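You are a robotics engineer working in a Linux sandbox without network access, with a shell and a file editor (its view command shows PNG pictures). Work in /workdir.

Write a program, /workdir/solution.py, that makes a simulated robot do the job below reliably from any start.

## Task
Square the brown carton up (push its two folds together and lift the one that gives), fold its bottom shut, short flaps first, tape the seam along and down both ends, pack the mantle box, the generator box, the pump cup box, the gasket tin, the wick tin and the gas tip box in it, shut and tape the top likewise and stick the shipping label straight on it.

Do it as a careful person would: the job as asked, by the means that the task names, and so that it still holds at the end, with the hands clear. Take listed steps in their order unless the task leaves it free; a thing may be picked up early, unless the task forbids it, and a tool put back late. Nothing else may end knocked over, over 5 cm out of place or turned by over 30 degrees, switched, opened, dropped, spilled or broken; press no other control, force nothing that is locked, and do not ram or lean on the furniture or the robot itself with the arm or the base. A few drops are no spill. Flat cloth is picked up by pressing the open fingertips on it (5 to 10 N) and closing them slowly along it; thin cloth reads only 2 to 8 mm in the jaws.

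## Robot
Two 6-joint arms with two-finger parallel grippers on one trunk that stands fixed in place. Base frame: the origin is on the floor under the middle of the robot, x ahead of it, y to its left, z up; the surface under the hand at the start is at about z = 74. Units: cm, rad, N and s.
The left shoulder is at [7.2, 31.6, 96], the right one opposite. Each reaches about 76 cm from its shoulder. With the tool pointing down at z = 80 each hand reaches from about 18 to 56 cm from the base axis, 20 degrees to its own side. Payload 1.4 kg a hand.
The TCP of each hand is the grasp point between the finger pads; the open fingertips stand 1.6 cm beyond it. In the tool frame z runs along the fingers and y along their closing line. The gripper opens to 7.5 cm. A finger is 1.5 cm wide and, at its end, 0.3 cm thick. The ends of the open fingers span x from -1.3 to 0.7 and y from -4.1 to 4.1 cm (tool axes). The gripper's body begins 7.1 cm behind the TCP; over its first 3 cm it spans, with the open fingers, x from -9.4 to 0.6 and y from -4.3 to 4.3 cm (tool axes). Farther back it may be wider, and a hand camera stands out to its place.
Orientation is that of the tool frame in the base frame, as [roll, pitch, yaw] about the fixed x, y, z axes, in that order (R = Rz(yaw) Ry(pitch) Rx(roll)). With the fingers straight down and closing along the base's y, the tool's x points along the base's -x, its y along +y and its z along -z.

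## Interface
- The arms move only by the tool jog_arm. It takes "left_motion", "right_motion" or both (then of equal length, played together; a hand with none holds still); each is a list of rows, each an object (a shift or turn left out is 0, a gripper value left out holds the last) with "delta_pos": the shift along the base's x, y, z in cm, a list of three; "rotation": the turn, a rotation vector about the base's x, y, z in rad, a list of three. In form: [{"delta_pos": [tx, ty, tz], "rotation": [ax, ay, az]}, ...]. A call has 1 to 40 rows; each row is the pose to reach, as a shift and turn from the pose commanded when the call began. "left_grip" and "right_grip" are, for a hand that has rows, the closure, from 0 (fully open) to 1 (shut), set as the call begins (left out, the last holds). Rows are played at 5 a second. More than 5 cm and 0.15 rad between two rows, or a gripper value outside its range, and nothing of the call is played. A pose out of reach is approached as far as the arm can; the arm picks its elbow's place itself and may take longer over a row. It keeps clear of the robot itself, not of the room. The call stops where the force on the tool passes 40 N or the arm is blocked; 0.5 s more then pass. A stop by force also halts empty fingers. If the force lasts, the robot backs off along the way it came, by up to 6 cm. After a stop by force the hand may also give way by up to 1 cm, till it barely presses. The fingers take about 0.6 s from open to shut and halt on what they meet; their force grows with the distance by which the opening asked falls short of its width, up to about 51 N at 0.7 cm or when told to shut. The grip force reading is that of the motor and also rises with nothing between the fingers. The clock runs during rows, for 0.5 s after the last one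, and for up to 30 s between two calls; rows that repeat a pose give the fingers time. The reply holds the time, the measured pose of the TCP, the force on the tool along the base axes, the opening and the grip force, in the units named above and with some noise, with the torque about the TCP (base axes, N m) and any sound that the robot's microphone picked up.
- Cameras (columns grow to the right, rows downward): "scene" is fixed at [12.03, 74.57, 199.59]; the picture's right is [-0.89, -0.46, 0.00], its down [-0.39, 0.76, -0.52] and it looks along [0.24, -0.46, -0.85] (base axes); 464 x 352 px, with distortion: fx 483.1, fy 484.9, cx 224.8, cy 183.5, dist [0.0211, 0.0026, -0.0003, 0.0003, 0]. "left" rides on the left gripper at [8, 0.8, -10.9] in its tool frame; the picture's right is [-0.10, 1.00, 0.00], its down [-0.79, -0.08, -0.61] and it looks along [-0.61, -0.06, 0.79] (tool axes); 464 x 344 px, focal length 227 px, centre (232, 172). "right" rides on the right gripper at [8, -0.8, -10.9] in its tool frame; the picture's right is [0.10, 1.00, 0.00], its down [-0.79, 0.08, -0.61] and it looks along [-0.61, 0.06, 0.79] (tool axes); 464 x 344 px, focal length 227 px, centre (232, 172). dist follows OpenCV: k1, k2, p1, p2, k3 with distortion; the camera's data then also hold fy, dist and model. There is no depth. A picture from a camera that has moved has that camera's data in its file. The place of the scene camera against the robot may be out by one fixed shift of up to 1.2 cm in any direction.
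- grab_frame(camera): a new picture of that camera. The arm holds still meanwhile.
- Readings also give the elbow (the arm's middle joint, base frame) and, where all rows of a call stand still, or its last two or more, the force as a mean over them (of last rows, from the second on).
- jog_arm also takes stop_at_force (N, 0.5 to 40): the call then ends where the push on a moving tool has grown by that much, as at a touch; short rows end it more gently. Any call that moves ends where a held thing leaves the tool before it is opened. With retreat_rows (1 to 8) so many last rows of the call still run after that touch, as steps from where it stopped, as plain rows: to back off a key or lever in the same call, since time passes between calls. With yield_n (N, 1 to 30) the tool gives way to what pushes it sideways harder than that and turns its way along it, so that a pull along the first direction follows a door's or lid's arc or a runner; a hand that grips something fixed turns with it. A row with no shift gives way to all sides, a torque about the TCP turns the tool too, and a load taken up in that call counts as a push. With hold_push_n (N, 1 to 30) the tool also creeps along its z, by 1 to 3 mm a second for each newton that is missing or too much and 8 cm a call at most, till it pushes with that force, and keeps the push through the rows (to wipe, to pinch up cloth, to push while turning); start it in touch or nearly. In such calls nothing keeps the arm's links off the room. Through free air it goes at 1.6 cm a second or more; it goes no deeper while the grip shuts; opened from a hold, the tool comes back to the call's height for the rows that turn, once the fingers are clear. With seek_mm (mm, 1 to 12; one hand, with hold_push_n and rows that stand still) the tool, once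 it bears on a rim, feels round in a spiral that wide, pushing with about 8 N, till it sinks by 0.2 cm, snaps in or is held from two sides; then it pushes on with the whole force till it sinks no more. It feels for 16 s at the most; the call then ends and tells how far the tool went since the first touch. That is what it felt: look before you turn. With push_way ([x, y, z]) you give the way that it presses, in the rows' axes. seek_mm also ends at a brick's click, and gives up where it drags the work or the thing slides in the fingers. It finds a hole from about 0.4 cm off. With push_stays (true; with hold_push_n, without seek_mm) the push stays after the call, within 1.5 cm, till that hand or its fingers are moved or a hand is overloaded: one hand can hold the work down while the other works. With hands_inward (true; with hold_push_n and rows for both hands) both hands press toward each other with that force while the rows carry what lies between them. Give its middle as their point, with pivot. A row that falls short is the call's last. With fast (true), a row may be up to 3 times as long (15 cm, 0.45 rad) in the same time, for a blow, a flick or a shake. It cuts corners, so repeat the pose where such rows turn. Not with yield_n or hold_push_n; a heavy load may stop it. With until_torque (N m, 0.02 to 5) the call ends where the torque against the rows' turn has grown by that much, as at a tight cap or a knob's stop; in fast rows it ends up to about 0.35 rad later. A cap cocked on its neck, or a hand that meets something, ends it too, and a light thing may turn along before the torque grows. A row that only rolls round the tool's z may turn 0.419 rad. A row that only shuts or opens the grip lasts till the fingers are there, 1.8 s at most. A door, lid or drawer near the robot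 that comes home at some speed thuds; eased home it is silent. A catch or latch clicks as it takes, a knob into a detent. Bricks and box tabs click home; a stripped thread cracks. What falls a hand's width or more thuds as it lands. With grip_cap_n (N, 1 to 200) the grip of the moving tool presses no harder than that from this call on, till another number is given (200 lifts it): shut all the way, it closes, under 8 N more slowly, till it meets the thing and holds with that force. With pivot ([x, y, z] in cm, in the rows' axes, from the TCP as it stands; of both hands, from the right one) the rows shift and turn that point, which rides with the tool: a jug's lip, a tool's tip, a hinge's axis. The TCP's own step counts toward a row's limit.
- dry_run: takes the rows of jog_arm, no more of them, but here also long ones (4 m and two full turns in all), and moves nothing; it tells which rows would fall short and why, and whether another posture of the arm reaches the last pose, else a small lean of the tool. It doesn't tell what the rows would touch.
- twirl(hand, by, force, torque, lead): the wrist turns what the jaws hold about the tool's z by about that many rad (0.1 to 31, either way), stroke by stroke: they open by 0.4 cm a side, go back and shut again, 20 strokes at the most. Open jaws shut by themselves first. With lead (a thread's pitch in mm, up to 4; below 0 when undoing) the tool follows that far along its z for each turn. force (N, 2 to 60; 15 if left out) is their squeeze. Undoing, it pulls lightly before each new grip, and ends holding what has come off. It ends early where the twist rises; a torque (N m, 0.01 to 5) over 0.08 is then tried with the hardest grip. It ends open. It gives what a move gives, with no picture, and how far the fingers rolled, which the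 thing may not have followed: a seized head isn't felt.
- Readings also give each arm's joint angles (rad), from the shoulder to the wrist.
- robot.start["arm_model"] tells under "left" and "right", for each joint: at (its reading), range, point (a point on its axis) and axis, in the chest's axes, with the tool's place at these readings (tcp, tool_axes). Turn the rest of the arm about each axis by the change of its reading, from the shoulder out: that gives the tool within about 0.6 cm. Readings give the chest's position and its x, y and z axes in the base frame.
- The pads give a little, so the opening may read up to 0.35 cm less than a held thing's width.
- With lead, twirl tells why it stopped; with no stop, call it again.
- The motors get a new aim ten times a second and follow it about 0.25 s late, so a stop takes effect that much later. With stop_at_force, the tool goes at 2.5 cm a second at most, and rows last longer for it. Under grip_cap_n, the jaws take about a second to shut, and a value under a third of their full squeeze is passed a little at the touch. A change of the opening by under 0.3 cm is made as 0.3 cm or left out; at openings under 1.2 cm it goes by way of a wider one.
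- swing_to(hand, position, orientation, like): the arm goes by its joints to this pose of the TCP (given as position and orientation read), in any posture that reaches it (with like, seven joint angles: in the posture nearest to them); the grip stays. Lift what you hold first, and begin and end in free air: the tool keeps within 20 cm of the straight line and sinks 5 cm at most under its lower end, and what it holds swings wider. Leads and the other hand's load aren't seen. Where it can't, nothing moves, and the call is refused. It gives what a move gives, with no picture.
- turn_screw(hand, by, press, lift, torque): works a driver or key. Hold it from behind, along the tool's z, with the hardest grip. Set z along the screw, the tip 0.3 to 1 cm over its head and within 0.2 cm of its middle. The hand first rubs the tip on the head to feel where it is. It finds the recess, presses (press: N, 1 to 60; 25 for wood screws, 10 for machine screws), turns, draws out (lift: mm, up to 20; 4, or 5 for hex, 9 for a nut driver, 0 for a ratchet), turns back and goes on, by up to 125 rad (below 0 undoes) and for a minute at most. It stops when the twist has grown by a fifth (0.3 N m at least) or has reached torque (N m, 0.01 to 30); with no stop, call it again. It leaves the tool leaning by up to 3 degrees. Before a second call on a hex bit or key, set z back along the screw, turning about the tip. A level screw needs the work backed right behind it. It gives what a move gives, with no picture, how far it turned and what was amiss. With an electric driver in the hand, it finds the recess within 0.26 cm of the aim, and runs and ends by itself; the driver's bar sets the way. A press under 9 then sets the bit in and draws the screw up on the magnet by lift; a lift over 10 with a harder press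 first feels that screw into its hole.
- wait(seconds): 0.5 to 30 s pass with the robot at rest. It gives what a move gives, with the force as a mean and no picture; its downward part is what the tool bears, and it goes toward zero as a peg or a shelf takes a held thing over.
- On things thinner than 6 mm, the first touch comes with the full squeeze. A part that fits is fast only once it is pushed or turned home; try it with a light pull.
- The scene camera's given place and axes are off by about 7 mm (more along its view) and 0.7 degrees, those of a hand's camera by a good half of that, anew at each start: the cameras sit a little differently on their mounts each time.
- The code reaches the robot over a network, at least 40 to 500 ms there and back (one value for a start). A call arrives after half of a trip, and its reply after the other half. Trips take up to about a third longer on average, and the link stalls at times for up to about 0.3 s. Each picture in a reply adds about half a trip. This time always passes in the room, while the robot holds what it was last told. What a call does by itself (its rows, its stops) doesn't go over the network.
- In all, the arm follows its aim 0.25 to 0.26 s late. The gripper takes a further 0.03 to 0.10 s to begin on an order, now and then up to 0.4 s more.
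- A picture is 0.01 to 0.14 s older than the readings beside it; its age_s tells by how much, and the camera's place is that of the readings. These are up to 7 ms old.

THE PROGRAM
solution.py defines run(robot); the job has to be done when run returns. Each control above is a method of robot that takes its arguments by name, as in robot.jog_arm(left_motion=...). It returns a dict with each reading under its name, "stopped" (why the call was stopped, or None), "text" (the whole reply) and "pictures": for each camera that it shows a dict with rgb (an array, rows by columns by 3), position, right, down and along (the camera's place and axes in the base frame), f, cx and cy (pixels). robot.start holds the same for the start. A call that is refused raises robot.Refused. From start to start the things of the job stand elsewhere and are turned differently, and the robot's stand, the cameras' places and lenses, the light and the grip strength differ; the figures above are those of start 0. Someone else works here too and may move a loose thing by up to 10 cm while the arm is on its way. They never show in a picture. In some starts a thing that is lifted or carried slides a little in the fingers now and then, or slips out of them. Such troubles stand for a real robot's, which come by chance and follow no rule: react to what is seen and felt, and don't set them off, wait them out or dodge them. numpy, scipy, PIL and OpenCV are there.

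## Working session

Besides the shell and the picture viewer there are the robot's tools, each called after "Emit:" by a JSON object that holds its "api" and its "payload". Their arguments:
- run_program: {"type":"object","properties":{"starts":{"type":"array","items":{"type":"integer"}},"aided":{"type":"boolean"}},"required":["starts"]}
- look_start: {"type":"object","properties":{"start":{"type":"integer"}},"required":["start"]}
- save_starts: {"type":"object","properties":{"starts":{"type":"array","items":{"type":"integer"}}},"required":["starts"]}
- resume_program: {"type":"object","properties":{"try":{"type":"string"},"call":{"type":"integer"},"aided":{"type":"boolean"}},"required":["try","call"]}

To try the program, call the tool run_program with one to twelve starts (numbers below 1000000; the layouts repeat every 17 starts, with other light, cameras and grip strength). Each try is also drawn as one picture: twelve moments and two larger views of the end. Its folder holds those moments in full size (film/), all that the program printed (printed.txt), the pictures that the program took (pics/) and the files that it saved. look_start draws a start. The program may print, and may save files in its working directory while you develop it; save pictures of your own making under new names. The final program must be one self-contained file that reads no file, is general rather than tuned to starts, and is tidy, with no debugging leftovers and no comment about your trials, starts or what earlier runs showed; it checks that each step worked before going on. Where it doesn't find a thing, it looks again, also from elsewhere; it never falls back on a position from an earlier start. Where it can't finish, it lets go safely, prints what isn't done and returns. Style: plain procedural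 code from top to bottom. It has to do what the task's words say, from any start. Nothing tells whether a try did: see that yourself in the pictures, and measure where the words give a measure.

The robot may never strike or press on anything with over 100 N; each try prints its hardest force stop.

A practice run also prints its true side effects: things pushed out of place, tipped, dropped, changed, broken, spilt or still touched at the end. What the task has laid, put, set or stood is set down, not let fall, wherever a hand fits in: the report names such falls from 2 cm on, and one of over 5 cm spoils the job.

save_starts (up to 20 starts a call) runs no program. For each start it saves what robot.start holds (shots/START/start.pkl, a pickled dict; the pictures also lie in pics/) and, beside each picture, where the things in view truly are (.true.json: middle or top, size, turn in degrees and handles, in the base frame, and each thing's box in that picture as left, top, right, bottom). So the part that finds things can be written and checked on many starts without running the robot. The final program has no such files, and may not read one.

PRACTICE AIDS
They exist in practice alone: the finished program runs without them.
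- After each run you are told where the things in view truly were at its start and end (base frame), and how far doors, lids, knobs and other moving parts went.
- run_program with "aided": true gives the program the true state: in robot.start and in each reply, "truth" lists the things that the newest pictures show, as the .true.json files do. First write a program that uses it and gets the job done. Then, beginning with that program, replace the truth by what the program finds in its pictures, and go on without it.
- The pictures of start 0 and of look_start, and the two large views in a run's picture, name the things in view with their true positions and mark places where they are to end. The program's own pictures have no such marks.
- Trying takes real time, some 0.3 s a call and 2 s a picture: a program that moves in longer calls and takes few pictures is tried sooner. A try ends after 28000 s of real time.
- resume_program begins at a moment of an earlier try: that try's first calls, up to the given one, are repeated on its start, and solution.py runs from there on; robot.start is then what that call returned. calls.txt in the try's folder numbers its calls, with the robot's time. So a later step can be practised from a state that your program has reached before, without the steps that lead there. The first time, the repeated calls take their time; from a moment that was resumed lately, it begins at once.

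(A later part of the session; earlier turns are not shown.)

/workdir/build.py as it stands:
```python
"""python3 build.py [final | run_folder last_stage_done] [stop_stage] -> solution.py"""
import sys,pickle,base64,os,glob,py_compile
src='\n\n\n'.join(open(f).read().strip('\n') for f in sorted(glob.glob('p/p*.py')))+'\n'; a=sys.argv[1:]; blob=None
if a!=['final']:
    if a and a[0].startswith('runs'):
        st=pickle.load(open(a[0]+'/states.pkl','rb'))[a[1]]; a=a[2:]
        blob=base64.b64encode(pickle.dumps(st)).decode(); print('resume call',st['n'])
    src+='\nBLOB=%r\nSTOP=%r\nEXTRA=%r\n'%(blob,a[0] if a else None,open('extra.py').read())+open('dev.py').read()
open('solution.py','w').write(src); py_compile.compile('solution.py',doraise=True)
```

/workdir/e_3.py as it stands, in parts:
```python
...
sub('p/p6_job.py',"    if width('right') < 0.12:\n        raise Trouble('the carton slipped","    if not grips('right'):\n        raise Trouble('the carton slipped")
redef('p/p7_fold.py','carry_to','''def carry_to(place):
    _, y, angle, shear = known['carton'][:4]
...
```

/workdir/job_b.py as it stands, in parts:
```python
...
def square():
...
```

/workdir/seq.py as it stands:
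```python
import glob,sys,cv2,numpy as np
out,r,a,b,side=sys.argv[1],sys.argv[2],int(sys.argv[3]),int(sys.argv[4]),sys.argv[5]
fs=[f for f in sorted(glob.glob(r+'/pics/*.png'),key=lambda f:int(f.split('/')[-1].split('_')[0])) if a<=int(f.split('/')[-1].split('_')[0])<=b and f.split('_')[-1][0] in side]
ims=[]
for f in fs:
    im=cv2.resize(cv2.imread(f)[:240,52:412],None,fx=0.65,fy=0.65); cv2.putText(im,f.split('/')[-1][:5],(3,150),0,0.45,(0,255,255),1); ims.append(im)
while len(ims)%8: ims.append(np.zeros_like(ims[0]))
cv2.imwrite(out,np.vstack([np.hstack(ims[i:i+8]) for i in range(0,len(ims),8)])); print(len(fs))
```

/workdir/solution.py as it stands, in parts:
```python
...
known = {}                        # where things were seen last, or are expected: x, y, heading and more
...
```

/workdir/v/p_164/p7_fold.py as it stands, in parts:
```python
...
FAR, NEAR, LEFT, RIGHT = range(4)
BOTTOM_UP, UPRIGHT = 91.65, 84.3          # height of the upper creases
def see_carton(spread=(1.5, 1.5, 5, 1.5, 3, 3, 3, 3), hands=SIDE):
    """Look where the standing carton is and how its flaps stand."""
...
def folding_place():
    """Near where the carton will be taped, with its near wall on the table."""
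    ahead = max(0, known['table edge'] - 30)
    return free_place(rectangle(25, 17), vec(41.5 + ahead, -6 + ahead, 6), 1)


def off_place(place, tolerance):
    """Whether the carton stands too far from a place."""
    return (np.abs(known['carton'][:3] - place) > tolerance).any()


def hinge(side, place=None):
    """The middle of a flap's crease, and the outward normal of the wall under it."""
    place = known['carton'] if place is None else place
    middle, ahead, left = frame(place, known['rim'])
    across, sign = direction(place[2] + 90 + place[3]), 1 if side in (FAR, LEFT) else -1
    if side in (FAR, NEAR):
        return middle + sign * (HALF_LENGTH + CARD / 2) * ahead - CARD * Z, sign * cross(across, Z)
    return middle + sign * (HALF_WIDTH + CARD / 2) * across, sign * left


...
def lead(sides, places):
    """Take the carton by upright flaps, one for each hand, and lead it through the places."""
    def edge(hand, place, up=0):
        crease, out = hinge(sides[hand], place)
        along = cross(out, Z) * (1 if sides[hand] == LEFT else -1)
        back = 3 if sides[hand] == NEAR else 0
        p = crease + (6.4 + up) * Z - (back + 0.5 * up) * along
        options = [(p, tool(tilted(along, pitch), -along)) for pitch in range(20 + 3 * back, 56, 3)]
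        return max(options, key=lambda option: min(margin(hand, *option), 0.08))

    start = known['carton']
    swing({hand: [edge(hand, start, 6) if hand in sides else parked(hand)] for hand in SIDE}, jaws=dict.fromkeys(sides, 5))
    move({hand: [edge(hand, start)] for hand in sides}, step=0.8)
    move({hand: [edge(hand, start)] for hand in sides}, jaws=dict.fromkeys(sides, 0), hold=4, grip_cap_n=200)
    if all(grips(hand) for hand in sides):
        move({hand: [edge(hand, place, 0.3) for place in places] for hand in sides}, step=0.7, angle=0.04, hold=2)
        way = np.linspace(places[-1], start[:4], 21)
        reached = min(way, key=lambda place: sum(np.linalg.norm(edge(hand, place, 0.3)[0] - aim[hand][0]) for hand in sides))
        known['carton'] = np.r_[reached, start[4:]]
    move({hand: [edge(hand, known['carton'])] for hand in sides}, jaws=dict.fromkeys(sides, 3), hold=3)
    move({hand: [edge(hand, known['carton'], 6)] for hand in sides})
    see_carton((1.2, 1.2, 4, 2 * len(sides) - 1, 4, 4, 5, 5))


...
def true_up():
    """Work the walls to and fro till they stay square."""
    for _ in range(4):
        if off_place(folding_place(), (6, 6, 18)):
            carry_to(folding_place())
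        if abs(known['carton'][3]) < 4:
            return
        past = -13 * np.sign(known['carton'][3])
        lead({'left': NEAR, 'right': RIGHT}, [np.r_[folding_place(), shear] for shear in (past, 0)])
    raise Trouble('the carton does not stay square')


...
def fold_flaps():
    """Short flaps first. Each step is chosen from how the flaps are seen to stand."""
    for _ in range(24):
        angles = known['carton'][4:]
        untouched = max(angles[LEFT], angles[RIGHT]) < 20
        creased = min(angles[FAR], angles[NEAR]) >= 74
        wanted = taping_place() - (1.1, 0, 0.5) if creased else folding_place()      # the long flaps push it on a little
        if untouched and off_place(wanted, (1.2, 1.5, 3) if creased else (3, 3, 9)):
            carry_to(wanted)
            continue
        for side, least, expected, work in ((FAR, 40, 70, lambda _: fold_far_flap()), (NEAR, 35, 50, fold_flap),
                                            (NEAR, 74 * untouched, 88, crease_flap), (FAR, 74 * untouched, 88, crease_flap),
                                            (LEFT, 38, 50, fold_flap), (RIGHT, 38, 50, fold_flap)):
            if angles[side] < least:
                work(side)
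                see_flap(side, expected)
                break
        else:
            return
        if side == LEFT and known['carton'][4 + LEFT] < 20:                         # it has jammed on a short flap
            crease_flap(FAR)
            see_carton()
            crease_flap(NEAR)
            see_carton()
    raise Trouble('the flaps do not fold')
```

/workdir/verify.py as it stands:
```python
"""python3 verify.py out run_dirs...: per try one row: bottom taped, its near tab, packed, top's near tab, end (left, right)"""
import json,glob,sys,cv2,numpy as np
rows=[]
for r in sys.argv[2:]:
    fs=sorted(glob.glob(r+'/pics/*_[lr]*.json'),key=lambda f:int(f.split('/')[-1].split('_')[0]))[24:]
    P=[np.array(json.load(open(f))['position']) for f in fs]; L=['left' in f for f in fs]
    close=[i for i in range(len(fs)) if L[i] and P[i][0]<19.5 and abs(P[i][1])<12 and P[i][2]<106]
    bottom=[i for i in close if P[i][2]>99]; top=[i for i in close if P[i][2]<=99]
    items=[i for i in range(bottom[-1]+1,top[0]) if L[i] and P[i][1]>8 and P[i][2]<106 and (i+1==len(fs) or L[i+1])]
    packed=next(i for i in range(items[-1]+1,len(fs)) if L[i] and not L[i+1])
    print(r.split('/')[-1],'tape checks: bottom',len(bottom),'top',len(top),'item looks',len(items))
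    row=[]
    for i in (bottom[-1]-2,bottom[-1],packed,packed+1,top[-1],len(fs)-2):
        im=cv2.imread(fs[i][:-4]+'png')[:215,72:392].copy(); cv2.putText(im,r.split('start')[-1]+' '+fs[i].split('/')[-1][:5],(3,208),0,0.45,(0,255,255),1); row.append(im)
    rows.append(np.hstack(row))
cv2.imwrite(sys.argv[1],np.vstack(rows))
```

```bash
cd /workdir && python3 - <<'EOF'
f='p/p7_fold.py'; s=open(f).read()
def rep(a,b):
    global s
    assert s.count(a)==1,a
    s=s.replace(a,b)
rep('''def hinge(side, place=None):''','''def is_loose():
    """Whether the carton is still a bare tube, whose walls shear easily."""
    return known['rim'] == BOTTOM_UP and known['carton'][4:].max() < 20


def hinge(side, place=None):''')
rep("see_carton((1.2, 1.2, 4, 2 * len(sides) - 1, 4, 4, 5, 5))","see_carton((1.2, 1.2, 4, 7 if is_loose() else 1, 4, 4, 5, 5))")
rep('''    """Work the walls to and fro till they stay square."""
    for _ in range(4):''','''    """Work the walls to and fro till they stay square, at the place where the flaps are folded."""
    for _ in range(6):''')
rep('''        if abs(known['carton'][3]) < 4:
            return
        past = -13 * np.sign(known['carton'][3])
''','''        if abs(known['carton'][3]) < 4 and not off_place(folding_place(), (3, 3, 9)):
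            return
        past = 13 if known['carton'][3] < 2 else -13
''')
rep('''        if side == LEFT and known['carton'][4 + LEFT] < 20:                         # it has jammed on a short flap
''','''        if is_loose():                                                              # a flap jams between walls that are askew
            see_carton((1.5, 1.5, 5, 7, 3, 3, 3, 3))
            true_up()
        if side == LEFT and known['carton'][4 + LEFT] < 20:                         # it has jammed on a short flap
''')
open(f,'w').write(s)
EOF
python3 build.py final && python3 lint.py && diff v/final_164.py solution.py | grep -c '^[<>]'
```

```text
unused ['run'] twice []
undefined ['np', 'math', 'cv2', 'itertools', 're']
2171 lines; longest 140 0
18
```

Emit:
{"api": "run_program", "payload": {"starts": [316], "aided": false}}

```text
start 316: the program ran to its end; ended at 1193 s after 458 calls; force stops 0; side effects: none; picture: runs/174_start316/film.png
truly, at the start (base frame, cm): brown carton middle [45.4, -5.9, 74.2], turned -86.0 degrees; mantle box middle [56.6, 14.4, 76.7], turned -172.0 degrees; brown carton inside top [40.9, -6.2, 81.8], turned -86.0 degrees; generator box middle [52.3, 35.4, 76.4], turned -172.0 degrees; pump cup box middle [46.3, 12.5, 76.6], turned -168.0 degrees; gasket tin middle [55.2, 24.8, 76.4], turned -172.0 degrees; wick tin middle [44.4, 22.8, 76.8], turned -168.0 degrees; gas tip box middle [41.4, 33.5, 76.5], turned -167.0 degrees; shipping label middle [52.6, -56.0, 82.7], turned -89.0 degrees; brown carton left bottom flap middle [36.7, -3.0, 74.8], turned to 0.0 degrees (shut 90.0, open 0.0); brown carton front bottom flap middle [36.5, -6.5, 74.2], turned to 0.0 degrees (shut 90.0, open 0.0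); order board middle [49.7, 24.3, 74.6], turned -170.0 degrees; brown carton back bottom flap middle [37.5, -21.5, 75.1], turned to 0.0 degrees (shut 90.0, open 0.0); brown carton left wall middle [45.2, -2.4, 74.8], turned to 2.0 degrees (shut 90.0, open 0.0); brown carton back wall middle [46.4, -20.9, 75.1], turned to 178.0 degrees (shut 90.0, open 0.0); brown carton left top flap middle [53.6, -1.9, 74.8], turned to 0.0 degrees (shut 90.0, open 0.0)
truly, at the end (base frame, cm): brown carton middle [42.2, 1.9, 79.2], turned 12.0 degrees; shipping label middle [42.8, -2.1, 84.5], turned -77.0 degrees; brown carton left top flap middle [36.6, -7.1, 83.9], turned to 90.6 degrees (shut 90.0, open 0.0); brown carton back top flap middle [44.6, -9.4, 84.3], turned to 90.1 degrees (shut 90.0, open 0.0); brown carton back wall middle [45.3, -13.1, 79.2], turned to 90.2 degrees (shut 90.0, open 0.0); brown carton left wall middle [32.8, -7.9, 79.2], turned to 89.8 degrees (shut 90.0, open 0.0); order board middle [49.7, 24.3, 74.6], turned -170.0 degrees; brown carton front top flap middle [43.0, -1.8, 84.3], turned to 90.4 degrees (shut 90.0, open 0.0); brown carton right top flap middle [51.0, -4.1, 83.7], turned to 93.1 degrees (shut 90.0, open 0.0); red tape gun middle [52.1, -40.5, 78.1], turned 0.0 degrees; copper reserve cap middle [42.5, 56.2, 76.1], turned -90.0 degrees; packing tool board middle [53.0, -47.5, 74.6], turned -89.0 degrees; black outer flame cap middle [51.0, 56.2, 76.4], turned -90.0 degrees; label feeder middle [55.2, -56.0, 78.9], turned -89.0 degrees
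truly, parts that move: brown carton left bottom flap turns from 90 (shut) to 0 (open) degrees: 0 at the start, -1.2 to 172 on the way, 89.7 at the end; brown carton front bottom flap turns from 90 (shut) to 0 (open) degrees: 0 at the start, -0.8 to 90.4 on the way, 90 at the end; brown carton back bottom flap turns from 90 (shut) to 0 (open) degrees: 0 at the start, -6.1 to 90.4 on the way, 90 at the end; brown carton left wall turns from 90 (shut) to 0 (open) degrees: 2 at the start, 2 to 135 on the way, 89.8 at the end; brown carton back wall turns from 90 (shut) to 0 (open) degrees: 178 at the start, 45 to 178 on the way, 90.2 at the end; brown carton left top flap turns from 90 (shut) to 0 (open) degrees: 0 at the start, -1.5 to 165.5 on the way, 90.6 at the end; brown carton back top flap turns from 90 (shut) to 0 (open) degrees: 0 at the start, -0.2 to 90.4 on the way, 90.1 at the end; brown carton front top flap turns from 90 (shut) to 0 (open) degrees: 0 at the start, -1.3 to 90.4 on the way, 90.4 at the end
The carton is packed, taped and labelled.
```

```bash
cd /workdir && cp solution.py v/final_174.py && rm -rf v/p_174 && cp -r p v/p_174
```

```text
(no output)
```

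Emit:
{"api": "run_program", "payload": {"starts": [401,402,403,404,405,406,407,408,409], "aided": false}}

```text
start 401: the program ran to its end; ended at 1259 s after 465 calls; force stops 0; side effects: none; picture: runs/175_start401/film.png
truly, at the start (base frame, cm): brown carton middle [45.4, -5.9, 74.2], turned -86.0 degrees; mantle box middle [56.6, 14.4, 76.7], turned -172.0 degrees; brown carton inside top [40.9, -6.2, 81.8], turned -86.0 degrees; generator box middle [52.3, 35.4, 76.4], turned -172.0 degrees; pump cup box middle [46.3, 12.5, 76.6], turned -168.0 degrees; gasket tin middle [55.2, 24.8, 76.4], turned -172.0 degrees; wick tin middle [44.4, 22.8, 76.8], turned -168.0 degrees; gas tip box middle [41.4, 33.5, 76.5], turned -167.0 degrees; shipping label middle [52.6, -56.0, 82.7], turned -89.0 degrees; brown carton front bottom flap middle [36.5, -6.5, 74.2], turned to 0.0 degrees (shut 90.0, open 0.0); brown carton left bottom flap middle [36.7, -3.0, 74.8], turned to 0.0 degrees (shut 90.0, open 0.0); brown carton back bottom flap middle [37.5, -21.5, 75.1], turned to 0.0 degrees (shut 90.0, open 0.0); brown carton left wall middle [45.2, -2.4, 74.8], turned to 2.0 degrees (shut 90.0, open 0.0); brown carton back wall middle [46.4, -20.9, 75.1], turned to 178.0 degrees (shut 90.0, open 0.0); brown carton left top flap middle [53.6, -1.9, 74.8], turned to 0.0 degrees (shut 90.0, open 0.0); brown carton front top flap middle [54.3, -5.4, 74.2], turned to 0.0 degrees (shut 90.0, open 0.0)
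truly, at the end (base frame, cm): brown carton middle [41.9, 2.1, 79.2], turned 13.0 degrees; shipping label middle [42.9, -2.3, 84.6], turned -76.0 degrees; brown carton left top flap middle [36.5, -7.0, 83.8], turned to 91.4 degrees (shut 90.0, open 0.0); brown carton back top flap middle [44.5, -9.1, 84.3], turned to 90.1 degrees (shut 90.0, open 0.0); brown carton left wall middle [32.8, -7.9, 79.2], turned to 89.7 degrees (shut 90.0, open 0.0); brown carton back wall middle [45.4, -12.9, 79.2], turned to 90.3 degrees (shut 90.0, open 0.0); order board middle [49.7, 24.3, 74.6], turned -170.0 degrees; brown carton front top flap middle [42.8, -1.6, 84.3], turned to 90.4 degrees (shut 90.0, open 0.0); red tape gun middle [52.0, -40.7, 78.1], turned 0.0 degrees; brown carton right top flap middle [50.8, -3.7, 83.7], turned to 93.7 degrees (shut 90.0, open 0.0); copper reserve cap middle [42.5, 56.2, 76.1], turned -90.0 degrees; packing tool board middle [53.0, -47.5, 74.6], turned -89.0 degrees; black outer flame cap middle [51.0, 56.2, 76.4], turned -90.0 degrees; label feeder middle [55.2, -56.0, 78.9], turned -89.0 degrees
truly, parts that move: brown carton front bottom flap turns from 90 (shut) to 0 (open) degrees: 0 at the start, -0.1 to 90.5 on the way, 90 at the end; brown carton left bottom flap turns from 90 (shut) to 0 (open) degrees: 0 at the start, 0 to 172 on the way, 89.7 at the end; brown carton back bottom flap turns from 90 (shut) to 0 (open) degrees: 0 at the start, -5.7 to 90.4 on the way, 90 at the end; brown carton left wall turns from 90 (shut) to 0 (open) degrees: 2 at the start, 2 to 135 on the way, 89.7 at the end; brown carton back wall turns from 90 (shut) to 0 (open) degrees: 178 at the start, 45 to 178 on the way, 90.3 at the end; brown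 carton left top flap turns from 90 (shut) to 0 (open) degrees: 0 at the start, -1.5 to 163.4 on the way, 91.4 at the end; brown carton front top flap turns from 90 (shut) to 0 (open) degrees: 0 at the start, -2.6 to 90.5 on the way, 90.4 at the end; brown carton back top flap turns from 90 (shut) to 0 (open) degrees: 0 at the start, -0.5 to 90.4 on the way, 90.1 at the end
The carton is packed, taped and labelled.

start 402: the program ran to its end; ended at 1121 s after 438 calls; force stops 0; side effects: none; picture: runs/175_start402/film.png
truly, at the start (base frame, cm): brown carton middle [39.3, 12.0, 74.2], turned -90.0 degrees; mantle box middle [55.1, 34.8, 76.7], turned -161.0 degrees; brown carton inside top [34.9, 12.0, 81.8], turned -90.0 degrees; generator box middle [46.9, 54.6, 76.4], turned -161.0 degrees; pump cup box middle [45.3, 31.0, 76.6], turned -157.0 degrees; gasket tin middle [51.8, 44.7, 76.4], turned -161.0 degrees; wick tin middle [41.5, 40.8, 76.8], turned -157.0 degrees; gas tip box middle [36.6, 50.7, 76.5], turned -156.0 degrees; shipping label middle [47.4, -41.4, 82.7], turned -89.0 degrees; brown carton back bottom flap middle [30.3, -3.0, 75.1], turned to 0.0 degrees (shut 90.0, open 0.0); brown carton front bottom flap middle [30.4, 12.0, 74.2], turned to 0.0 degrees (shut 90.0, open 0.0); brown carton left bottom flap middle [30.9, 15.5, 74.8], turned to 0.0 degrees (shut 90.0, open 0.0); brown carton back wall middle [39.2, -3.0, 75.1], turned to 178.0 degrees (shut 90.0, open 0.0); brown carton left wall middle [39.4, 15.5, 74.8], turned to 2.0 degrees (shut 90.0, open 0.0); brown carton back top flap middle [48.1, -3.1, 75.1], turned to 0.0 degrees (shut 90.0, open 0.0); brown carton front top flap middle [48.2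, 11.9, 74.2], turned to 0.0 degrees (shut 90.0, open 0.0)
truly, at the end (base frame, cm): brown carton middle [42.3, 2.0, 79.2], turned 13.0 degrees; shipping label middle [43.0, -1.8, 84.5], turned -76.0 degrees; brown carton back top flap middle [44.8, -9.2, 84.3], turned to 90.1 degrees (shut 90.0, open 0.0); brown carton left top flap middle [35.7, -7.4, 81.2], turned to 136.3 degrees (shut 90.0, open 0.0); brown carton left wall middle [33.1, -8.0, 79.2], turned to 90.2 degrees (shut 90.0, open 0.0); brown carton back wall middle [45.7, -13.0, 79.2], turned to 89.8 degrees (shut 90.0, open 0.0); red tape gun middle [48.7, -26.1, 78.1], turned 2.0 degrees; packing tool board middle [47.7, -32.9, 74.6], turned -89.0 degrees; label feeder middle [50.0, -41.4, 78.9], turned -89.0 degrees; brown carton front top flap middle [43.2, -1.7, 84.3], turned to 90.3 degrees (shut 90.0, open 0.0); order board middle [46.5, 43.2, 74.6], turned -159.0 degrees; brown carton right top flap middle [51.2, -3.8, 83.9], turned to 90.0 degrees (shut 90.0, open 0.0)
truly, parts that move: brown carton back bottom flap turns from 90 (shut) to 0 (open) degrees: 0 at the start, -11.6 to 90.3 on the way, 90 at the end; brown carton front bottom flap turns from 90 (shut) to 0 (open) degrees: 0 at the start, -1.1 to 90.3 on the way, 90 at the end; brown carton left bottom flap turns from 90 (shut) to 0 (open) degrees: 0 at the start, 0 to 166.1 on the way, 89.7 at the end; brown carton back wall turns from 90 (shut) to 0 (open) degrees: 178 at the start, 45 to 178 on the way, 89.8 at the end; brown carton left wall turns from 90 (shut) to 0 (open) degrees: 2 at the start, 2 to 135 on the way, 90.2 at the end; brown carton back top flap turns from 90 (shut) to 0 (open) degrees: 0 at the start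, -1.2 to 90.5 on the way, 90.1 at the end; brown carton front top flap turns from 90 (shut) to 0 (open) degrees: 0 at the start, -1 to 90.4 on the way, 90.3 at the end; brown carton left top flap turns from 90 (shut) to 0 (open) degrees: 0 at the start, -1.5 to 162.5 on the way, 136.3 at the end
The carton is packed, taped and labelled.

start 403: the program ran to its end; ended at 1270 s after 463 calls; force stops 0; side effects: none; picture: runs/175_start403/film.png
truly, at the start (base frame, cm): brown carton middle [48.1, 15.7, 74.2], turned -61.0 degrees; mantle box middle [52.2, 62.1, 76.7], turned -33.0 degrees; brown carton inside top [44.3, 13.5, 81.8], turned -61.0 degrees; generator box middle [41.5, 43.4, 76.4], turned -33.0 degrees; pump cup box middle [61.2, 56.7, 76.6], turned -29.0 degrees; gasket tin middle [46.3, 53.3, 76.4], turned -33.0 degrees; wick tin middle [55.8, 47.7, 76.8], turned -29.0 degrees; gas tip box middle [51.0, 37.7, 76.5], turned -28.0 degrees; shipping label middle [50.8, -36.5, 82.7], turned -86.0 degrees; brown carton left bottom flap middle [39.0, 14.6, 74.8], turned to 0.0 degrees (shut 90.0, open 0.0); brown carton front bottom flap middle [40.4, 11.3, 74.2], turned to 0.0 degrees (shut 90.0, open 0.0); brown carton back bottom flap middle [47.7, -1.8, 75.1], turned to 0.0 degrees (shut 90.0, open 0.0); brown carton left wall middle [46.4, 18.7, 74.8], turned to 2.0 degrees (shut 90.0, open 0.0); brown carton back wall middle [55.5, 2.6, 75.1], turned to 178.0 degrees (shut 90.0, open 0.0); red tape gun middle [49.1, -21.1, 78.1], turned 4.0 degrees; brown carton left top flap middle [53.8, 22.9, 74.8], turned to 0.0 degrees (shut 90.0, open 0.0)
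truly, at the end (base frame, cm): brown carton middle [39.5, 5.4, 79.2], turned 17.0 degrees; shipping label middle [40.6, 1.5, 84.5], turned -71.0 degrees; brown carton left top flap middle [34.6, -4.2, 83.9], turned to 90.5 degrees (shut 90.0, open 0.0); brown carton back top flap middle [42.6, -5.7, 84.3], turned to 90.1 degrees (shut 90.0, open 0.0); brown carton back wall middle [43.7, -9.3, 79.2], turned to 89.0 degrees (shut 90.0, open 0.0); brown carton left wall middle [30.9, -5.2, 79.2], turned to 91.0 degrees (shut 90.0, open 0.0); red tape gun middle [49.7, -20.9, 78.1], turned 4.0 degrees; label feeder middle [53.4, -36.3, 78.9], turned -86.0 degrees; brown carton front top flap middle [40.6, 1.8, 84.3], turned to 90.4 degrees (shut 90.0, open 0.0); packing tool board middle [50.7, -28.0, 74.6], turned -86.0 degrees; brown carton right top flap middle [48.6, 0.3, 83.8], turned to 91.2 degrees (shut 90.0, open 0.0); order board middle [50.8, 50.1, 74.6], turned -31.0 degrees; brown carton right wall middle [52.3, 1.3, 79.2], turned to 91.0 degrees (shut 90.0, open 0.0)
truly, parts that move: brown carton left bottom flap turns from 90 (shut) to 0 (open) degrees: 0 at the start, 0 to 172 on the way, 89.7 at the end; brown carton front bottom flap turns from 90 (shut) to 0 (open) degrees: 0 at the start, -0.6 to 90.4 on the way, 90.2 at the end; brown carton back bottom flap turns from 90 (shut) to 0 (open) degrees: 0 at the start, -8.6 to 90.5 on the way, 90 at the end; brown carton left wall turns from 90 (shut) to 0 (open) degrees: 2 at the start, 2 to 135 on the way, 91 at the end; brown carton back wall turns from 90 (shut) to 0 (open) degrees: 178 at the start, 45 to 178 on the way, 89 at the end; brown carton left top flap turns from 90 (shut) to 0 (open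) degrees: 0 at the start, -1.5 to 166.9 on the way, 90.5 at the end; brown carton front top flap turns from 90 (shut) to 0 (open) degrees: 0 at the start, -1 to 90.4 on the way, 90.4 at the end; brown carton back top flap turns from 90 (shut) to 0 (open) degrees: 0 at the start, -1 to 90.4 on the way, 90.1 at the end
The carton is packed, taped and labelled.

start 404: the program ran to its end; ended at 1215 s after 454 calls; force stops 0; side effects: none; picture: runs/175_start404/film.png
truly, at the start (base frame, cm): brown carton middle [50.5, 2.5, 74.2], turned -98.0 degrees; mantle box middle [62.1, 28.3, 76.7], turned -161.0 degrees; brown carton inside top [46.0, 3.1, 81.8], turned -98.0 degrees; generator box middle [53.9, 48.1, 76.4], turned -161.0 degrees; pump cup box middle [52.3, 24.5, 76.6], turned -157.0 degrees; gasket tin middle [58.8, 38.2, 76.4], turned -161.0 degrees; wick tin middle [48.5, 34.3, 76.8], turned -157.0 degrees; gas tip box middle [43.6, 44.2, 76.5], turned -156.0 degrees; shipping label middle [50.7, -50.2, 82.7], turned -86.0 degrees; brown carton back bottom flap middle [39.6, -11.2, 75.1], turned to 0.0 degrees (shut 90.0, open 0.0); brown carton front bottom flap middle [41.6, 3.7, 74.2], turned to 0.0 degrees (shut 90.0, open 0.0); brown carton left bottom flap middle [42.5, 7.1, 74.8], turned to 0.0 degrees (shut 90.0, open 0.0); brown carton back wall middle [48.4, -12.4, 75.1], turned to 178.0 degrees (shut 90.0, open 0.0); brown carton left wall middle [50.9, 6.0, 74.8], turned to 2.0 degrees (shut 90.0, open 0.0); order board middle [53.5, 36.7, 74.6], turned -159.0 degrees; brown carton back top flap middle [57.3, -13.6, 75.1], turned to 0.0 degrees (shut 90.0, open 0.0)
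truly, at the end (base frame, cm): brown carton middle [43.3, 2.0, 79.2], turned 13.0 degrees; shipping label middle [44.3, -2.1, 84.5], turned -77.0 degrees; brown carton left top flap middle [37.9, -7.1, 83.9], turned to 90.0 degrees (shut 90.0, open 0.0); brown carton back top flap middle [45.9, -9.2, 84.3], turned to 90.0 degrees (shut 90.0, open 0.0); brown carton left wall middle [34.1, -7.9, 79.2], turned to 89.7 degrees (shut 90.0, open 0.0); brown carton back wall middle [46.8, -13.0, 79.2], turned to 90.3 degrees (shut 90.0, open 0.0); red tape gun middle [50.1, -34.9, 78.1], turned 2.0 degrees; brown carton front top flap middle [44.2, -1.7, 84.3], turned to 90.3 degrees (shut 90.0, open 0.0); packing tool board middle [50.7, -41.7, 74.6], turned -86.0 degrees; order board middle [53.5, 36.7, 74.6], turned -159.0 degrees; brown carton right top flap middle [52.2, -3.9, 83.9], turned to 90.0 degrees (shut 90.0, open 0.0); label feeder middle [53.3, -50.1, 78.9], turned -86.0 degrees; brown carton right wall middle [56.0, -3.0, 79.2], turned to 89.7 degrees (shut 90.0, open 0.0); copper reserve cap middle [42.5, 61.2, 76.1], turned -90.0 degrees
truly, parts that move: brown carton back bottom flap turns from 90 (shut) to 0 (open) degrees: 0 at the start, -8.4 to 90.3 on the way, 90 at the end; brown carton front bottom flap turns from 90 (shut) to 0 (open) degrees: 0 at the start, -0.3 to 90.3 on the way, 90 at the end; brown carton left bottom flap turns from 90 (shut) to 0 (open) degrees: 0 at the start, 0 to 165.9 on the way, 89.7 at the end; brown carton back wall turns from 90 (shut) to 0 (open) degrees: 178 at the start, 45 to 178 on the way, 90.3 at the end; brown carton left wall turns from 90 (shut) to 0 (open) degrees: 2 at the start, 2 to 135 on the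 way, 89.7 at the end; brown carton back top flap turns from 90 (shut) to 0 (open) degrees: 0 at the start, -1.3 to 90.3 on the way, 90 at the end; brown carton right bottom flap turns from 90 (shut) to 0 (open) degrees: -0 at the start, -1.7 to 163 on the way, 89.7 at the end; brown carton left top flap turns from 90 (shut) to 0 (open) degrees: 0 at the start, -1.3 to 162.5 on the way, 90 at the end
The carton is packed, taped and labelled.

start 405: the program ran to its end; ended at 1267 s after 449 calls; force stops 0; side effects: none; picture: runs/175_start405/film.png
truly, at the start (base frame, cm): mantle box middle [47.7, 54.4, 76.7], turned -23.0 degrees; brown carton inside top [41.0, 11.0, 81.8], turned -95.0 degrees; generator box middle [40.4, 34.1, 76.4], turned -23.0 degrees; pump cup box middle [57.5, 50.6, 76.6], turned -19.0 degrees; gasket tin middle [43.4, 44.8, 76.4], turned -23.0 degrees; wick tin middle [53.7, 40.8, 76.8], turned -19.0 degrees; gas tip box middle [50.7, 30.2, 76.5], turned -18.0 degrees; brown carton back bottom flap middle [35.3, -3.6, 75.1], turned to 0.0 degrees (shut 90.0, open 0.0); brown carton front bottom flap middle [36.6, 11.4, 74.2], turned to 0.0 degrees (shut 90.0, open 0.0); brown carton back wall middle [44.1, -4.4, 75.1], turned to 178.0 degrees (shut 90.0, open 0.0); brown carton left bottom flap middle [37.3, 14.8, 74.8], turned to 0.0 degrees (shut 90.0, open 0.0); brown carton left wall middle [45.8, 14.1, 74.8], turned to 2.0 degrees (shut 90.0, open 0.0); brown carton back top flap middle [53.0, -5.1, 75.1], turned to 0.0 degrees (shut 90.0, open 0.0); brown carton front top flap middle [54.3, 9.8, 74.2], turned to 0.0 degrees (shut 90.0, open 0.0); brown carton left top flap middle [54.2, 13.3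, 74.8], turned to 0.0 degrees (shut 90.0, open 0.0); order board middle [48.4, 42.3, 74.6], turned -21.0 degrees
truly, at the end (base frame, cm): brown carton middle [44.5, 2.2, 79.2], turned 8.0 degrees; shipping label middle [45.1, -1.8, 84.5], turned -80.0 degrees; brown carton left top flap middle [38.3, -6.5, 83.9], turned to 90.0 degrees (shut 90.0, open 0.0); brown carton back top flap middle [46.1, -9.2, 84.3], turned to 90.0 degrees (shut 90.0, open 0.0); brown carton back wall middle [46.7, -13.0, 79.2], turned to 89.7 degrees (shut 90.0, open 0.0); brown carton left wall middle [34.5, -7.0, 79.2], turned to 90.3 degrees (shut 90.0, open 0.0); red tape gun middle [50.2, -27.7, 78.1], turned -2.0 degrees; packing tool board middle [49.8, -34.5, 74.6], turned -91.0 degrees; label feeder middle [51.7, -43.1, 78.9], turned -91.0 degrees; brown carton front top flap middle [45.1, -1.6, 84.3], turned to 90.3 degrees (shut 90.0, open 0.0); order board middle [48.4, 42.3, 74.6], turned -21.0 degrees
truly, parts that move: brown carton back bottom flap turns from 90 (shut) to 0 (open) degrees: 0 at the start, -11.8 to 90.3 on the way, 90 at the end; brown carton front bottom flap turns from 90 (shut) to 0 (open) degrees: 0 at the start, -0.2 to 90.3 on the way, 90 at the end; brown carton back wall turns from 90 (shut) to 0 (open) degrees: 178 at the start, 45 to 178 on the way, 89.7 at the end; brown carton left bottom flap turns from 90 (shut) to 0 (open) degrees: 0 at the start, 0 to 167 on the way, 89.7 at the end; brown carton left wall turns from 90 (shut) to 0 (open) degrees: 2 at the start, 2 to 135 on the way, 90.3 at the end; brown carton back top flap turns from 90 (shut) to 0 (open) degrees: 0 at the start, -1.4 to 90.3 on the way, 90 at the end; brown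 carton front top flap turns from 90 (shut) to 0 (open) degrees: 0 at the start, -0.9 to 90.3 on the way, 90.3 at the end; brown carton left top flap turns from 90 (shut) to 0 (open) degrees: 0 at the start, -1.6 to 164.7 on the way, 90 at the end
The carton is packed, taped and labelled.

start 406: the program ran to its end; ended at 1301 s after 442 calls; force stops 0; side effects: none; picture: runs/175_start406/film.png
truly, at the start (base frame, cm): brown carton middle [47.0, 9.8, 74.2], turned -90.0 degrees; mantle box middle [51.4, 33.1, 76.7], turned 177.0 degrees; brown carton inside top [42.5, 9.8, 81.8], turned -90.0 degrees; generator box middle [51.1, 54.6, 76.4], turned 178.0 degrees; pump cup box middle [40.9, 33.2, 76.6], turned -178.0 degrees; gasket tin middle [52.0, 43.6, 76.4], turned 177.0 degrees; wick tin middle [41.0, 43.7, 76.8], turned -178.0 degrees; gas tip box middle [40.1, 54.7, 76.5], turned -178.0 degrees; shipping label middle [51.0, -41.5, 82.7], turned -90.0 degrees; brown carton back bottom flap middle [38.1, -5.2, 75.1], turned to 0.0 degrees (shut 90.0, open 0.0); brown carton front bottom flap middle [38.1, 9.8, 74.2], turned to 0.0 degrees (shut 90.0, open 0.0); brown carton left bottom flap middle [38.5, 13.3, 74.8], turned to 0.0 degrees (shut 90.0, open 0.0); brown carton back wall middle [47.0, -5.2, 75.1], turned to 178.0 degrees (shut 90.0, open 0.0); brown carton left wall middle [47.0, 13.3, 74.8], turned to 2.0 degrees (shut 90.0, open 0.0); brown carton back top flap middle [55.9, -5.2, 75.1], turned to 0.0 degrees (shut 90.0, open 0.0); copper reserve cap middle [42.5, 71.2, 76.1], turned -90.0 degrees
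truly, at the end (base frame, cm): brown carton middle [44.3, 2.0, 79.2], turned 10.0 degrees; shipping label middle [44.9, -1.7, 84.6], turned -79.0 degrees; brown carton left top flap middle [38.4, -6.8, 83.9], turned to 90.5 degrees (shut 90.0, open 0.0); brown carton back top flap middle [46.4, -9.4, 84.3], turned to 90.1 degrees (shut 90.0, open 0.0); brown carton left wall middle [34.7, -7.5, 79.2], turned to 89.5 degrees (shut 90.0, open 0.0); brown carton back wall middle [47.1, -13.1, 79.2], turned to 90.5 degrees (shut 90.0, open 0.0); red tape gun middle [51.6, -26.0, 78.1], turned 0.0 degrees; brown carton front top flap middle [45.0, -1.8, 84.3], turned to 90.3 degrees (shut 90.0, open 0.0); packing tool board middle [51.5, -33.0, 74.6], turned -90.0 degrees; label feeder middle [53.6, -41.5, 78.9], turned -90.0 degrees; order board middle [46.5, 44.1, 74.6], turned 179.0 degrees; brown carton right top flap middle [53.0, -4.3, 83.8], turned to 91.9 degrees (shut 90.0, open 0.0)
truly, parts that move: brown carton back bottom flap turns from 90 (shut) to 0 (open) degrees: 0 at the start, -10.9 to 90.3 on the way, 90 at the end; brown carton front bottom flap turns from 90 (shut) to 0 (open) degrees: 0 at the start, -0.9 to 90.3 on the way, 90 at the end; brown carton left bottom flap turns from 90 (shut) to 0 (open) degrees: 0 at the start, 0 to 162.9 on the way, 89.7 at the end; brown carton back wall turns from 90 (shut) to 0 (open) degrees: 178 at the start, 45 to 178 on the way, 90.5 at the end; brown carton left wall turns from 90 (shut) to 0 (open) degrees: 2 at the start, 2 to 135 on the way, 89.5 at the end; brown carton back top flap turns from 90 (shut) to 0 (open) degrees: 0 at the start, -1.4 to 90.4 on the way, 90.1 at the end; brown carton left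 top flap turns from 90 (shut) to 0 (open) degrees: 0 at the start, -1.4 to 162.1 on the way, 90.5 at the end; brown carton front top flap turns from 90 (shut) to 0 (open) degrees: 0 at the start, -1.7 to 90.4 on the way, 90.3 at the end
The carton is packed, taped and labelled.

start 407: the program ran to its end; ended at 1226 s after 467 calls; force stops 0; side effects: none; picture: runs/175_start407/film.png
truly, at the start (base frame, cm): brown carton middle [40.2, -0.7, 74.2], turned -91.0 degrees; mantle box middle [56.8, 30.3, 76.7], turned -96.0 degrees; brown carton inside top [35.7, -0.6, 81.8], turned -91.0 degrees; generator box middle [35.3, 31.3, 76.4], turned -96.0 degrees; pump cup box middle [56.0, 19.8, 76.6], turned -92.0 degrees; gasket tin middle [46.3, 31.5, 76.4], turned -96.0 degrees; wick tin middle [45.6, 20.5, 76.8], turned -92.0 degrees; gas tip box middle [34.5, 20.3, 76.5], turned -91.0 degrees; shipping label middle [41.5, -51.7, 82.7], turned -92.0 degrees; order board middle [45.4, 26.1, 74.6], turned -94.0 degrees; brown carton front bottom flap middle [31.3, -0.6, 74.2], turned to 0.0 degrees (shut 90.0, open 0.0); brown carton back bottom flap middle [31.0, -15.6, 75.1], turned to 0.0 degrees (shut 90.0, open 0.0); brown carton left bottom flap middle [31.7, 2.9, 74.8], turned to 0.0 degrees (shut 90.0, open 0.0); brown carton back wall middle [39.9, -15.7, 75.1], turned to 178.0 degrees (shut 90.0, open 0.0); brown carton left wall middle [40.2, 2.8, 74.8], turned to 2.0 degrees (shut 90.0, open 0.0); brown carton front top flap middle [49.1, -0.9, 74.2], turned to 0.0 degrees (shut 90.0, open 0.0)
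truly, at the end (base frame, cm): brown carton middle [43.8, 1.8, 79.2], turned 11.0 degrees; shipping label middle [44.3, -2.4, 84.5], turned -79.0 degrees; brown carton left top flap middle [38.0, -7.2, 83.9], turned to 90.0 degrees (shut 90.0, open 0.0); red tape gun middle [42.2, -36.5, 78.1], turned -2.0 degrees; brown carton back top flap middle [45.9, -9.6, 84.3], turned to 90.0 degrees (shut 90.0, open 0.0); brown carton left wall middle [34.3, -7.9, 79.2], turned to 90.1 degrees (shut 90.0, open 0.0); brown carton back wall middle [46.7, -13.4, 79.2], turned to 89.9 degrees (shut 90.0, open 0.0); order board middle [45.4, 26.1, 74.6], turned -94.0 degrees; packing tool board middle [42.2, -43.2, 74.6], turned -92.0 degrees; brown carton front top flap middle [44.5, -2.0, 84.3], turned to 90.3 degrees (shut 90.0, open 0.0); label feeder middle [44.1, -51.8, 78.9], turned -92.0 degrees; copper reserve cap middle [32.5, 61.2, 76.1], turned -90.0 degrees; black outer flame cap middle [41.0, 61.2, 76.4], turned -90.0 degrees
truly, parts that move: brown carton front bottom flap turns from 90 (shut) to 0 (open) degrees: 0 at the start, -0.8 to 90.3 on the way, 90 at the end; brown carton back bottom flap turns from 90 (shut) to 0 (open) degrees: 0 at the start, -11 to 90.3 on the way, 90 at the end; brown carton left bottom flap turns from 90 (shut) to 0 (open) degrees: 0 at the start, 0 to 165 on the way, 89.7 at the end; brown carton back wall turns from 90 (shut) to 0 (open) degrees: 178 at the start, 45 to 178 on the way, 89.9 at the end; brown carton left wall turns from 90 (shut) to 0 (open) degrees: 2 at the start, 2 to 135 on the way, 90.1 at the end; brown carton front top flap turns from 90 (shut) to 0 (open) degrees: 0 at the start, -1.4 to 90.3 on the way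, 90.3 at the end; brown carton back top flap turns from 90 (shut) to 0 (open) degrees: 0 at the start, -1.2 to 90.3 on the way, 90 at the end; brown carton left top flap turns from 90 (shut) to 0 (open) degrees: 0 at the start, -1.7 to 163.7 on the way, 90 at the end
The carton is packed, taped and labelled.

start 408: the program ran to its end; ended at 1170 s after 456 calls; force stops 0; side effects: none; picture: runs/175_start408/film.png
truly, at the start (base frame, cm): brown carton middle [40.6, 9.5, 74.2], turned -90.0 degrees; mantle box middle [56.5, 28.7, 76.7], turned 175.0 degrees; brown carton inside top [36.2, 9.5, 81.8], turned -90.0 degrees; generator box middle [57.2, 50.2, 76.4], turned 175.0 degrees; pump cup box middle [46.0, 29.3, 76.6], turned 179.0 degrees; gasket tin middle [57.6, 39.2, 76.4], turned 175.0 degrees; wick tin middle [46.6, 39.8, 76.8], turned 179.0 degrees; gas tip box middle [46.2, 50.8, 76.5], turned 179.0 degrees; shipping label middle [48.1, -40.1, 82.7], turned -91.0 degrees; brown carton back bottom flap middle [31.8, -5.5, 75.1], turned to 0.0 degrees (shut 90.0, open 0.0); brown carton front bottom flap middle [31.7, 9.5, 74.2], turned to 0.0 degrees (shut 90.0, open 0.0); brown carton left bottom flap middle [32.1, 13.0, 74.8], turned to 0.0 degrees (shut 90.0, open 0.0); brown carton back wall middle [40.7, -5.5, 75.1], turned to 178.0 degrees (shut 90.0, open 0.0); brown carton left wall middle [40.6, 13.0, 74.8], turned to 2.0 degrees (shut 90.0, open 0.0); brown carton back top flap middle [49.6, -5.5, 75.1], turned to 0.0 degrees (shut 90.0, open 0.0); brown carton front top flap middle [49.5, 9.5, 74.2], turned to 0.0 degrees (shut 90.0, open 0.0)
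truly, at the end (base frame, cm): brown carton middle [42.2, 3.4, 79.2], turned 13.0 degrees; shipping label middle [42.8, -0.7, 84.5], turned -75.0 degrees; brown carton left top flap middle [36.8, -5.8, 83.9], turned to 89.8 degrees (shut 90.0, open 0.0); brown carton back top flap middle [44.8, -7.9, 84.3], turned to 90.0 degrees (shut 90.0, open 0.0); red tape gun middle [48.5, -24.6, 78.1], turned -1.0 degrees; brown carton left wall middle [33.0, -6.6, 79.2], turned to 89.9 degrees (shut 90.0, open 0.0); brown carton back wall middle [45.6, -11.6, 79.2], turned to 90.1 degrees (shut 90.0, open 0.0); packing tool board middle [48.7, -31.7, 74.6], turned -91.0 degrees; label feeder middle [50.7, -40.2, 78.9], turned -91.0 degrees; brown carton front top flap middle [43.1, -0.4, 84.3], turned to 90.1 degrees (shut 90.0, open 0.0); order board middle [52.1, 40.0, 74.6], turned 177.0 degrees; brown carton right top flap middle [51.1, -2.5, 83.9], turned to 89.8 degrees (shut 90.0, open 0.0)
truly, parts that move: brown carton back bottom flap turns from 90 (shut) to 0 (open) degrees: 0 at the start, -11.5 to 90.4 on the way, 90 at the end; brown carton front bottom flap turns from 90 (shut) to 0 (open) degrees: 0 at the start, -0.9 to 90.4 on the way, 90 at the end; brown carton left bottom flap turns from 90 (shut) to 0 (open) degrees: 0 at the start, 0 to 167.2 on the way, 89.7 at the end; brown carton back wall turns from 90 (shut) to 0 (open) degrees: 178 at the start, 45 to 178 on the way, 90.1 at the end; brown carton left wall turns from 90 (shut) to 0 (open) degrees: 2 at the start, 2 to 135 on the way, 89.9 at the end; brown carton back top flap turns from 90 (shut) to 0 (open) degrees: 0 at the start, -1.2 to 90.3 on the way, 90 at the end; brown carton front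 top flap turns from 90 (shut) to 0 (open) degrees: 0 at the start, -1.7 to 90.3 on the way, 90.1 at the end; brown carton left top flap turns from 90 (shut) to 0 (open) degrees: 0 at the start, -1.4 to 165.5 on the way, 89.8 at the end
The carton is packed, taped and labelled.

start 409: the program ran to its end; ended at 1485 s after 507 calls; force stops 0; side effects: none; picture: runs/175_start409/film.png
truly, at the start (base frame, cm): brown carton middle [51.4, 10.1, 74.2], turned -88.0 degrees; mantle box middle [43.4, 39.3, 76.7], turned 67.0 degrees; brown carton inside top [46.9, 9.9, 81.8], turned -88.0 degrees; generator box middle [63.7, 32.2, 76.4], turned 68.0 degrees; pump cup box middle [47.1, 49.1, 76.6], turned 72.0 degrees; gasket tin middle [53.0, 35.1, 76.4], turned 67.0 degrees; wick tin middle [56.9, 45.4, 76.8], turned 72.0 degrees; gas tip box middle [67.5, 42.4, 76.5], turned 72.0 degrees; shipping label middle [54.4, -39.9, 82.7], turned -89.0 degrees; brown carton back bottom flap middle [43.0, -5.2, 75.1], turned to 0.0 degrees (shut 90.0, open 0.0); brown carton front bottom flap middle [42.5, 9.8, 74.2], turned to 0.0 degrees (shut 90.0, open 0.0); brown carton left bottom flap middle [42.8, 13.3, 74.8], turned to 0.0 degrees (shut 90.0, open 0.0); brown carton back wall middle [51.9, -4.9, 75.1], turned to 178.0 degrees (shut 90.0, open 0.0); brown carton left wall middle [51.3, 13.6, 74.8], turned to 2.0 degrees (shut 90.0, open 0.0); brown carton back top flap middle [60.7, -4.6, 75.1], turned to 0.0 degrees (shut 90.0, open 0.0); red tape gun middle [53.5, -24.4, 78.1], turned 1.0 degrees
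truly, at the end (base frame, cm): brown carton middle [43.3, 2.9, 79.2], turned 9.0 degrees; shipping label middle [44.1, -1.4, 84.5], turned -81.0 degrees; brown carton left top flap middle [37.3, -5.8, 83.9], turned to 90.9 degrees (shut 90.0, open 0.0); brown carton back top flap middle [45.3, -8.5, 84.3], turned to 90.1 degrees (shut 90.0, open 0.0); brown carton back wall middle [45.9, -12.3, 79.2], turned to 91.1 degrees (shut 90.0, open 0.0); brown carton left wall middle [33.5, -6.4, 79.2], turned to 88.9 degrees (shut 90.0, open 0.0); brown carton front top flap middle [43.9, -0.9, 84.3], turned to 90.4 degrees (shut 90.0, open 0.0); red tape gun middle [54.0, -24.8, 78.1], turned 0.0 degrees; packing tool board middle [54.8, -31.4, 74.6], turned -89.0 degrees; label feeder middle [57.0, -39.9, 78.9], turned -89.0 degrees; brown carton right top flap middle [51.9, -3.6, 83.6], turned to 95.5 degrees (shut 90.0, open 0.0); order board middle [55.4, 40.1, 74.6], turned 69.0 degrees
truly, parts that move: brown carton back bottom flap turns from 90 (shut) to 0 (open) degrees: 0 at the start, -11.6 to 90.4 on the way, 90 at the end; brown carton front bottom flap turns from 90 (shut) to 0 (open) degrees: 0 at the start, -0.2 to 90.4 on the way, 90 at the end; brown carton left bottom flap turns from 90 (shut) to 0 (open) degrees: 0 at the start, 0 to 172 on the way, 89.7 at the end; brown carton back wall turns from 90 (shut) to 0 (open) degrees: 178 at the start, 45 to 178 on the way, 91.1 at the end; brown carton left wall turns from 90 (shut) to 0 (open) degrees: 2 at the start, 2 to 135 on the way, 88.9 at the end; brown carton back top flap turns from 90 (shut) to 0 (open) degrees: 0 at the start, -1.3 to 90.5 on the way, 90.1 at the end; brown carton left top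 flap turns from 90 (shut) to 0 (open) degrees: 0 at the start, -1.5 to 163.6 on the way, 90.9 at the end; brown carton front top flap turns from 90 (shut) to 0 (open) degrees: 0 at the start, -1.7 to 90.4 on the way, 90.4 at the end
The carton is packed, taped and labelled.
```

```bash
cd /workdir && python3 verify.py /tmp/v175.png runs/175_start* && python3 seq.py /tmp/s402.png runs/175_start402 240 425 lr
```

```text
175_start401 tape checks: bottom 1 top 1 item looks 6
175_start402 tape checks: bottom 1 top 1 item looks 6
175_start403 tape checks: bottom 1 top 1 item looks 6
175_start404 tape checks: bottom 1 top 1 item looks 9
175_start405 tape checks: bottom 1 top 1 item looks 9
175_start406 tape checks: bottom 1 top 1 item looks 6
175_start407 tape checks: bottom 1 top 1 item looks 13
175_start408 tape checks: bottom 1 top 1 item looks 9
175_start409 tape checks: bottom 1 top 1 item looks 9
39
```

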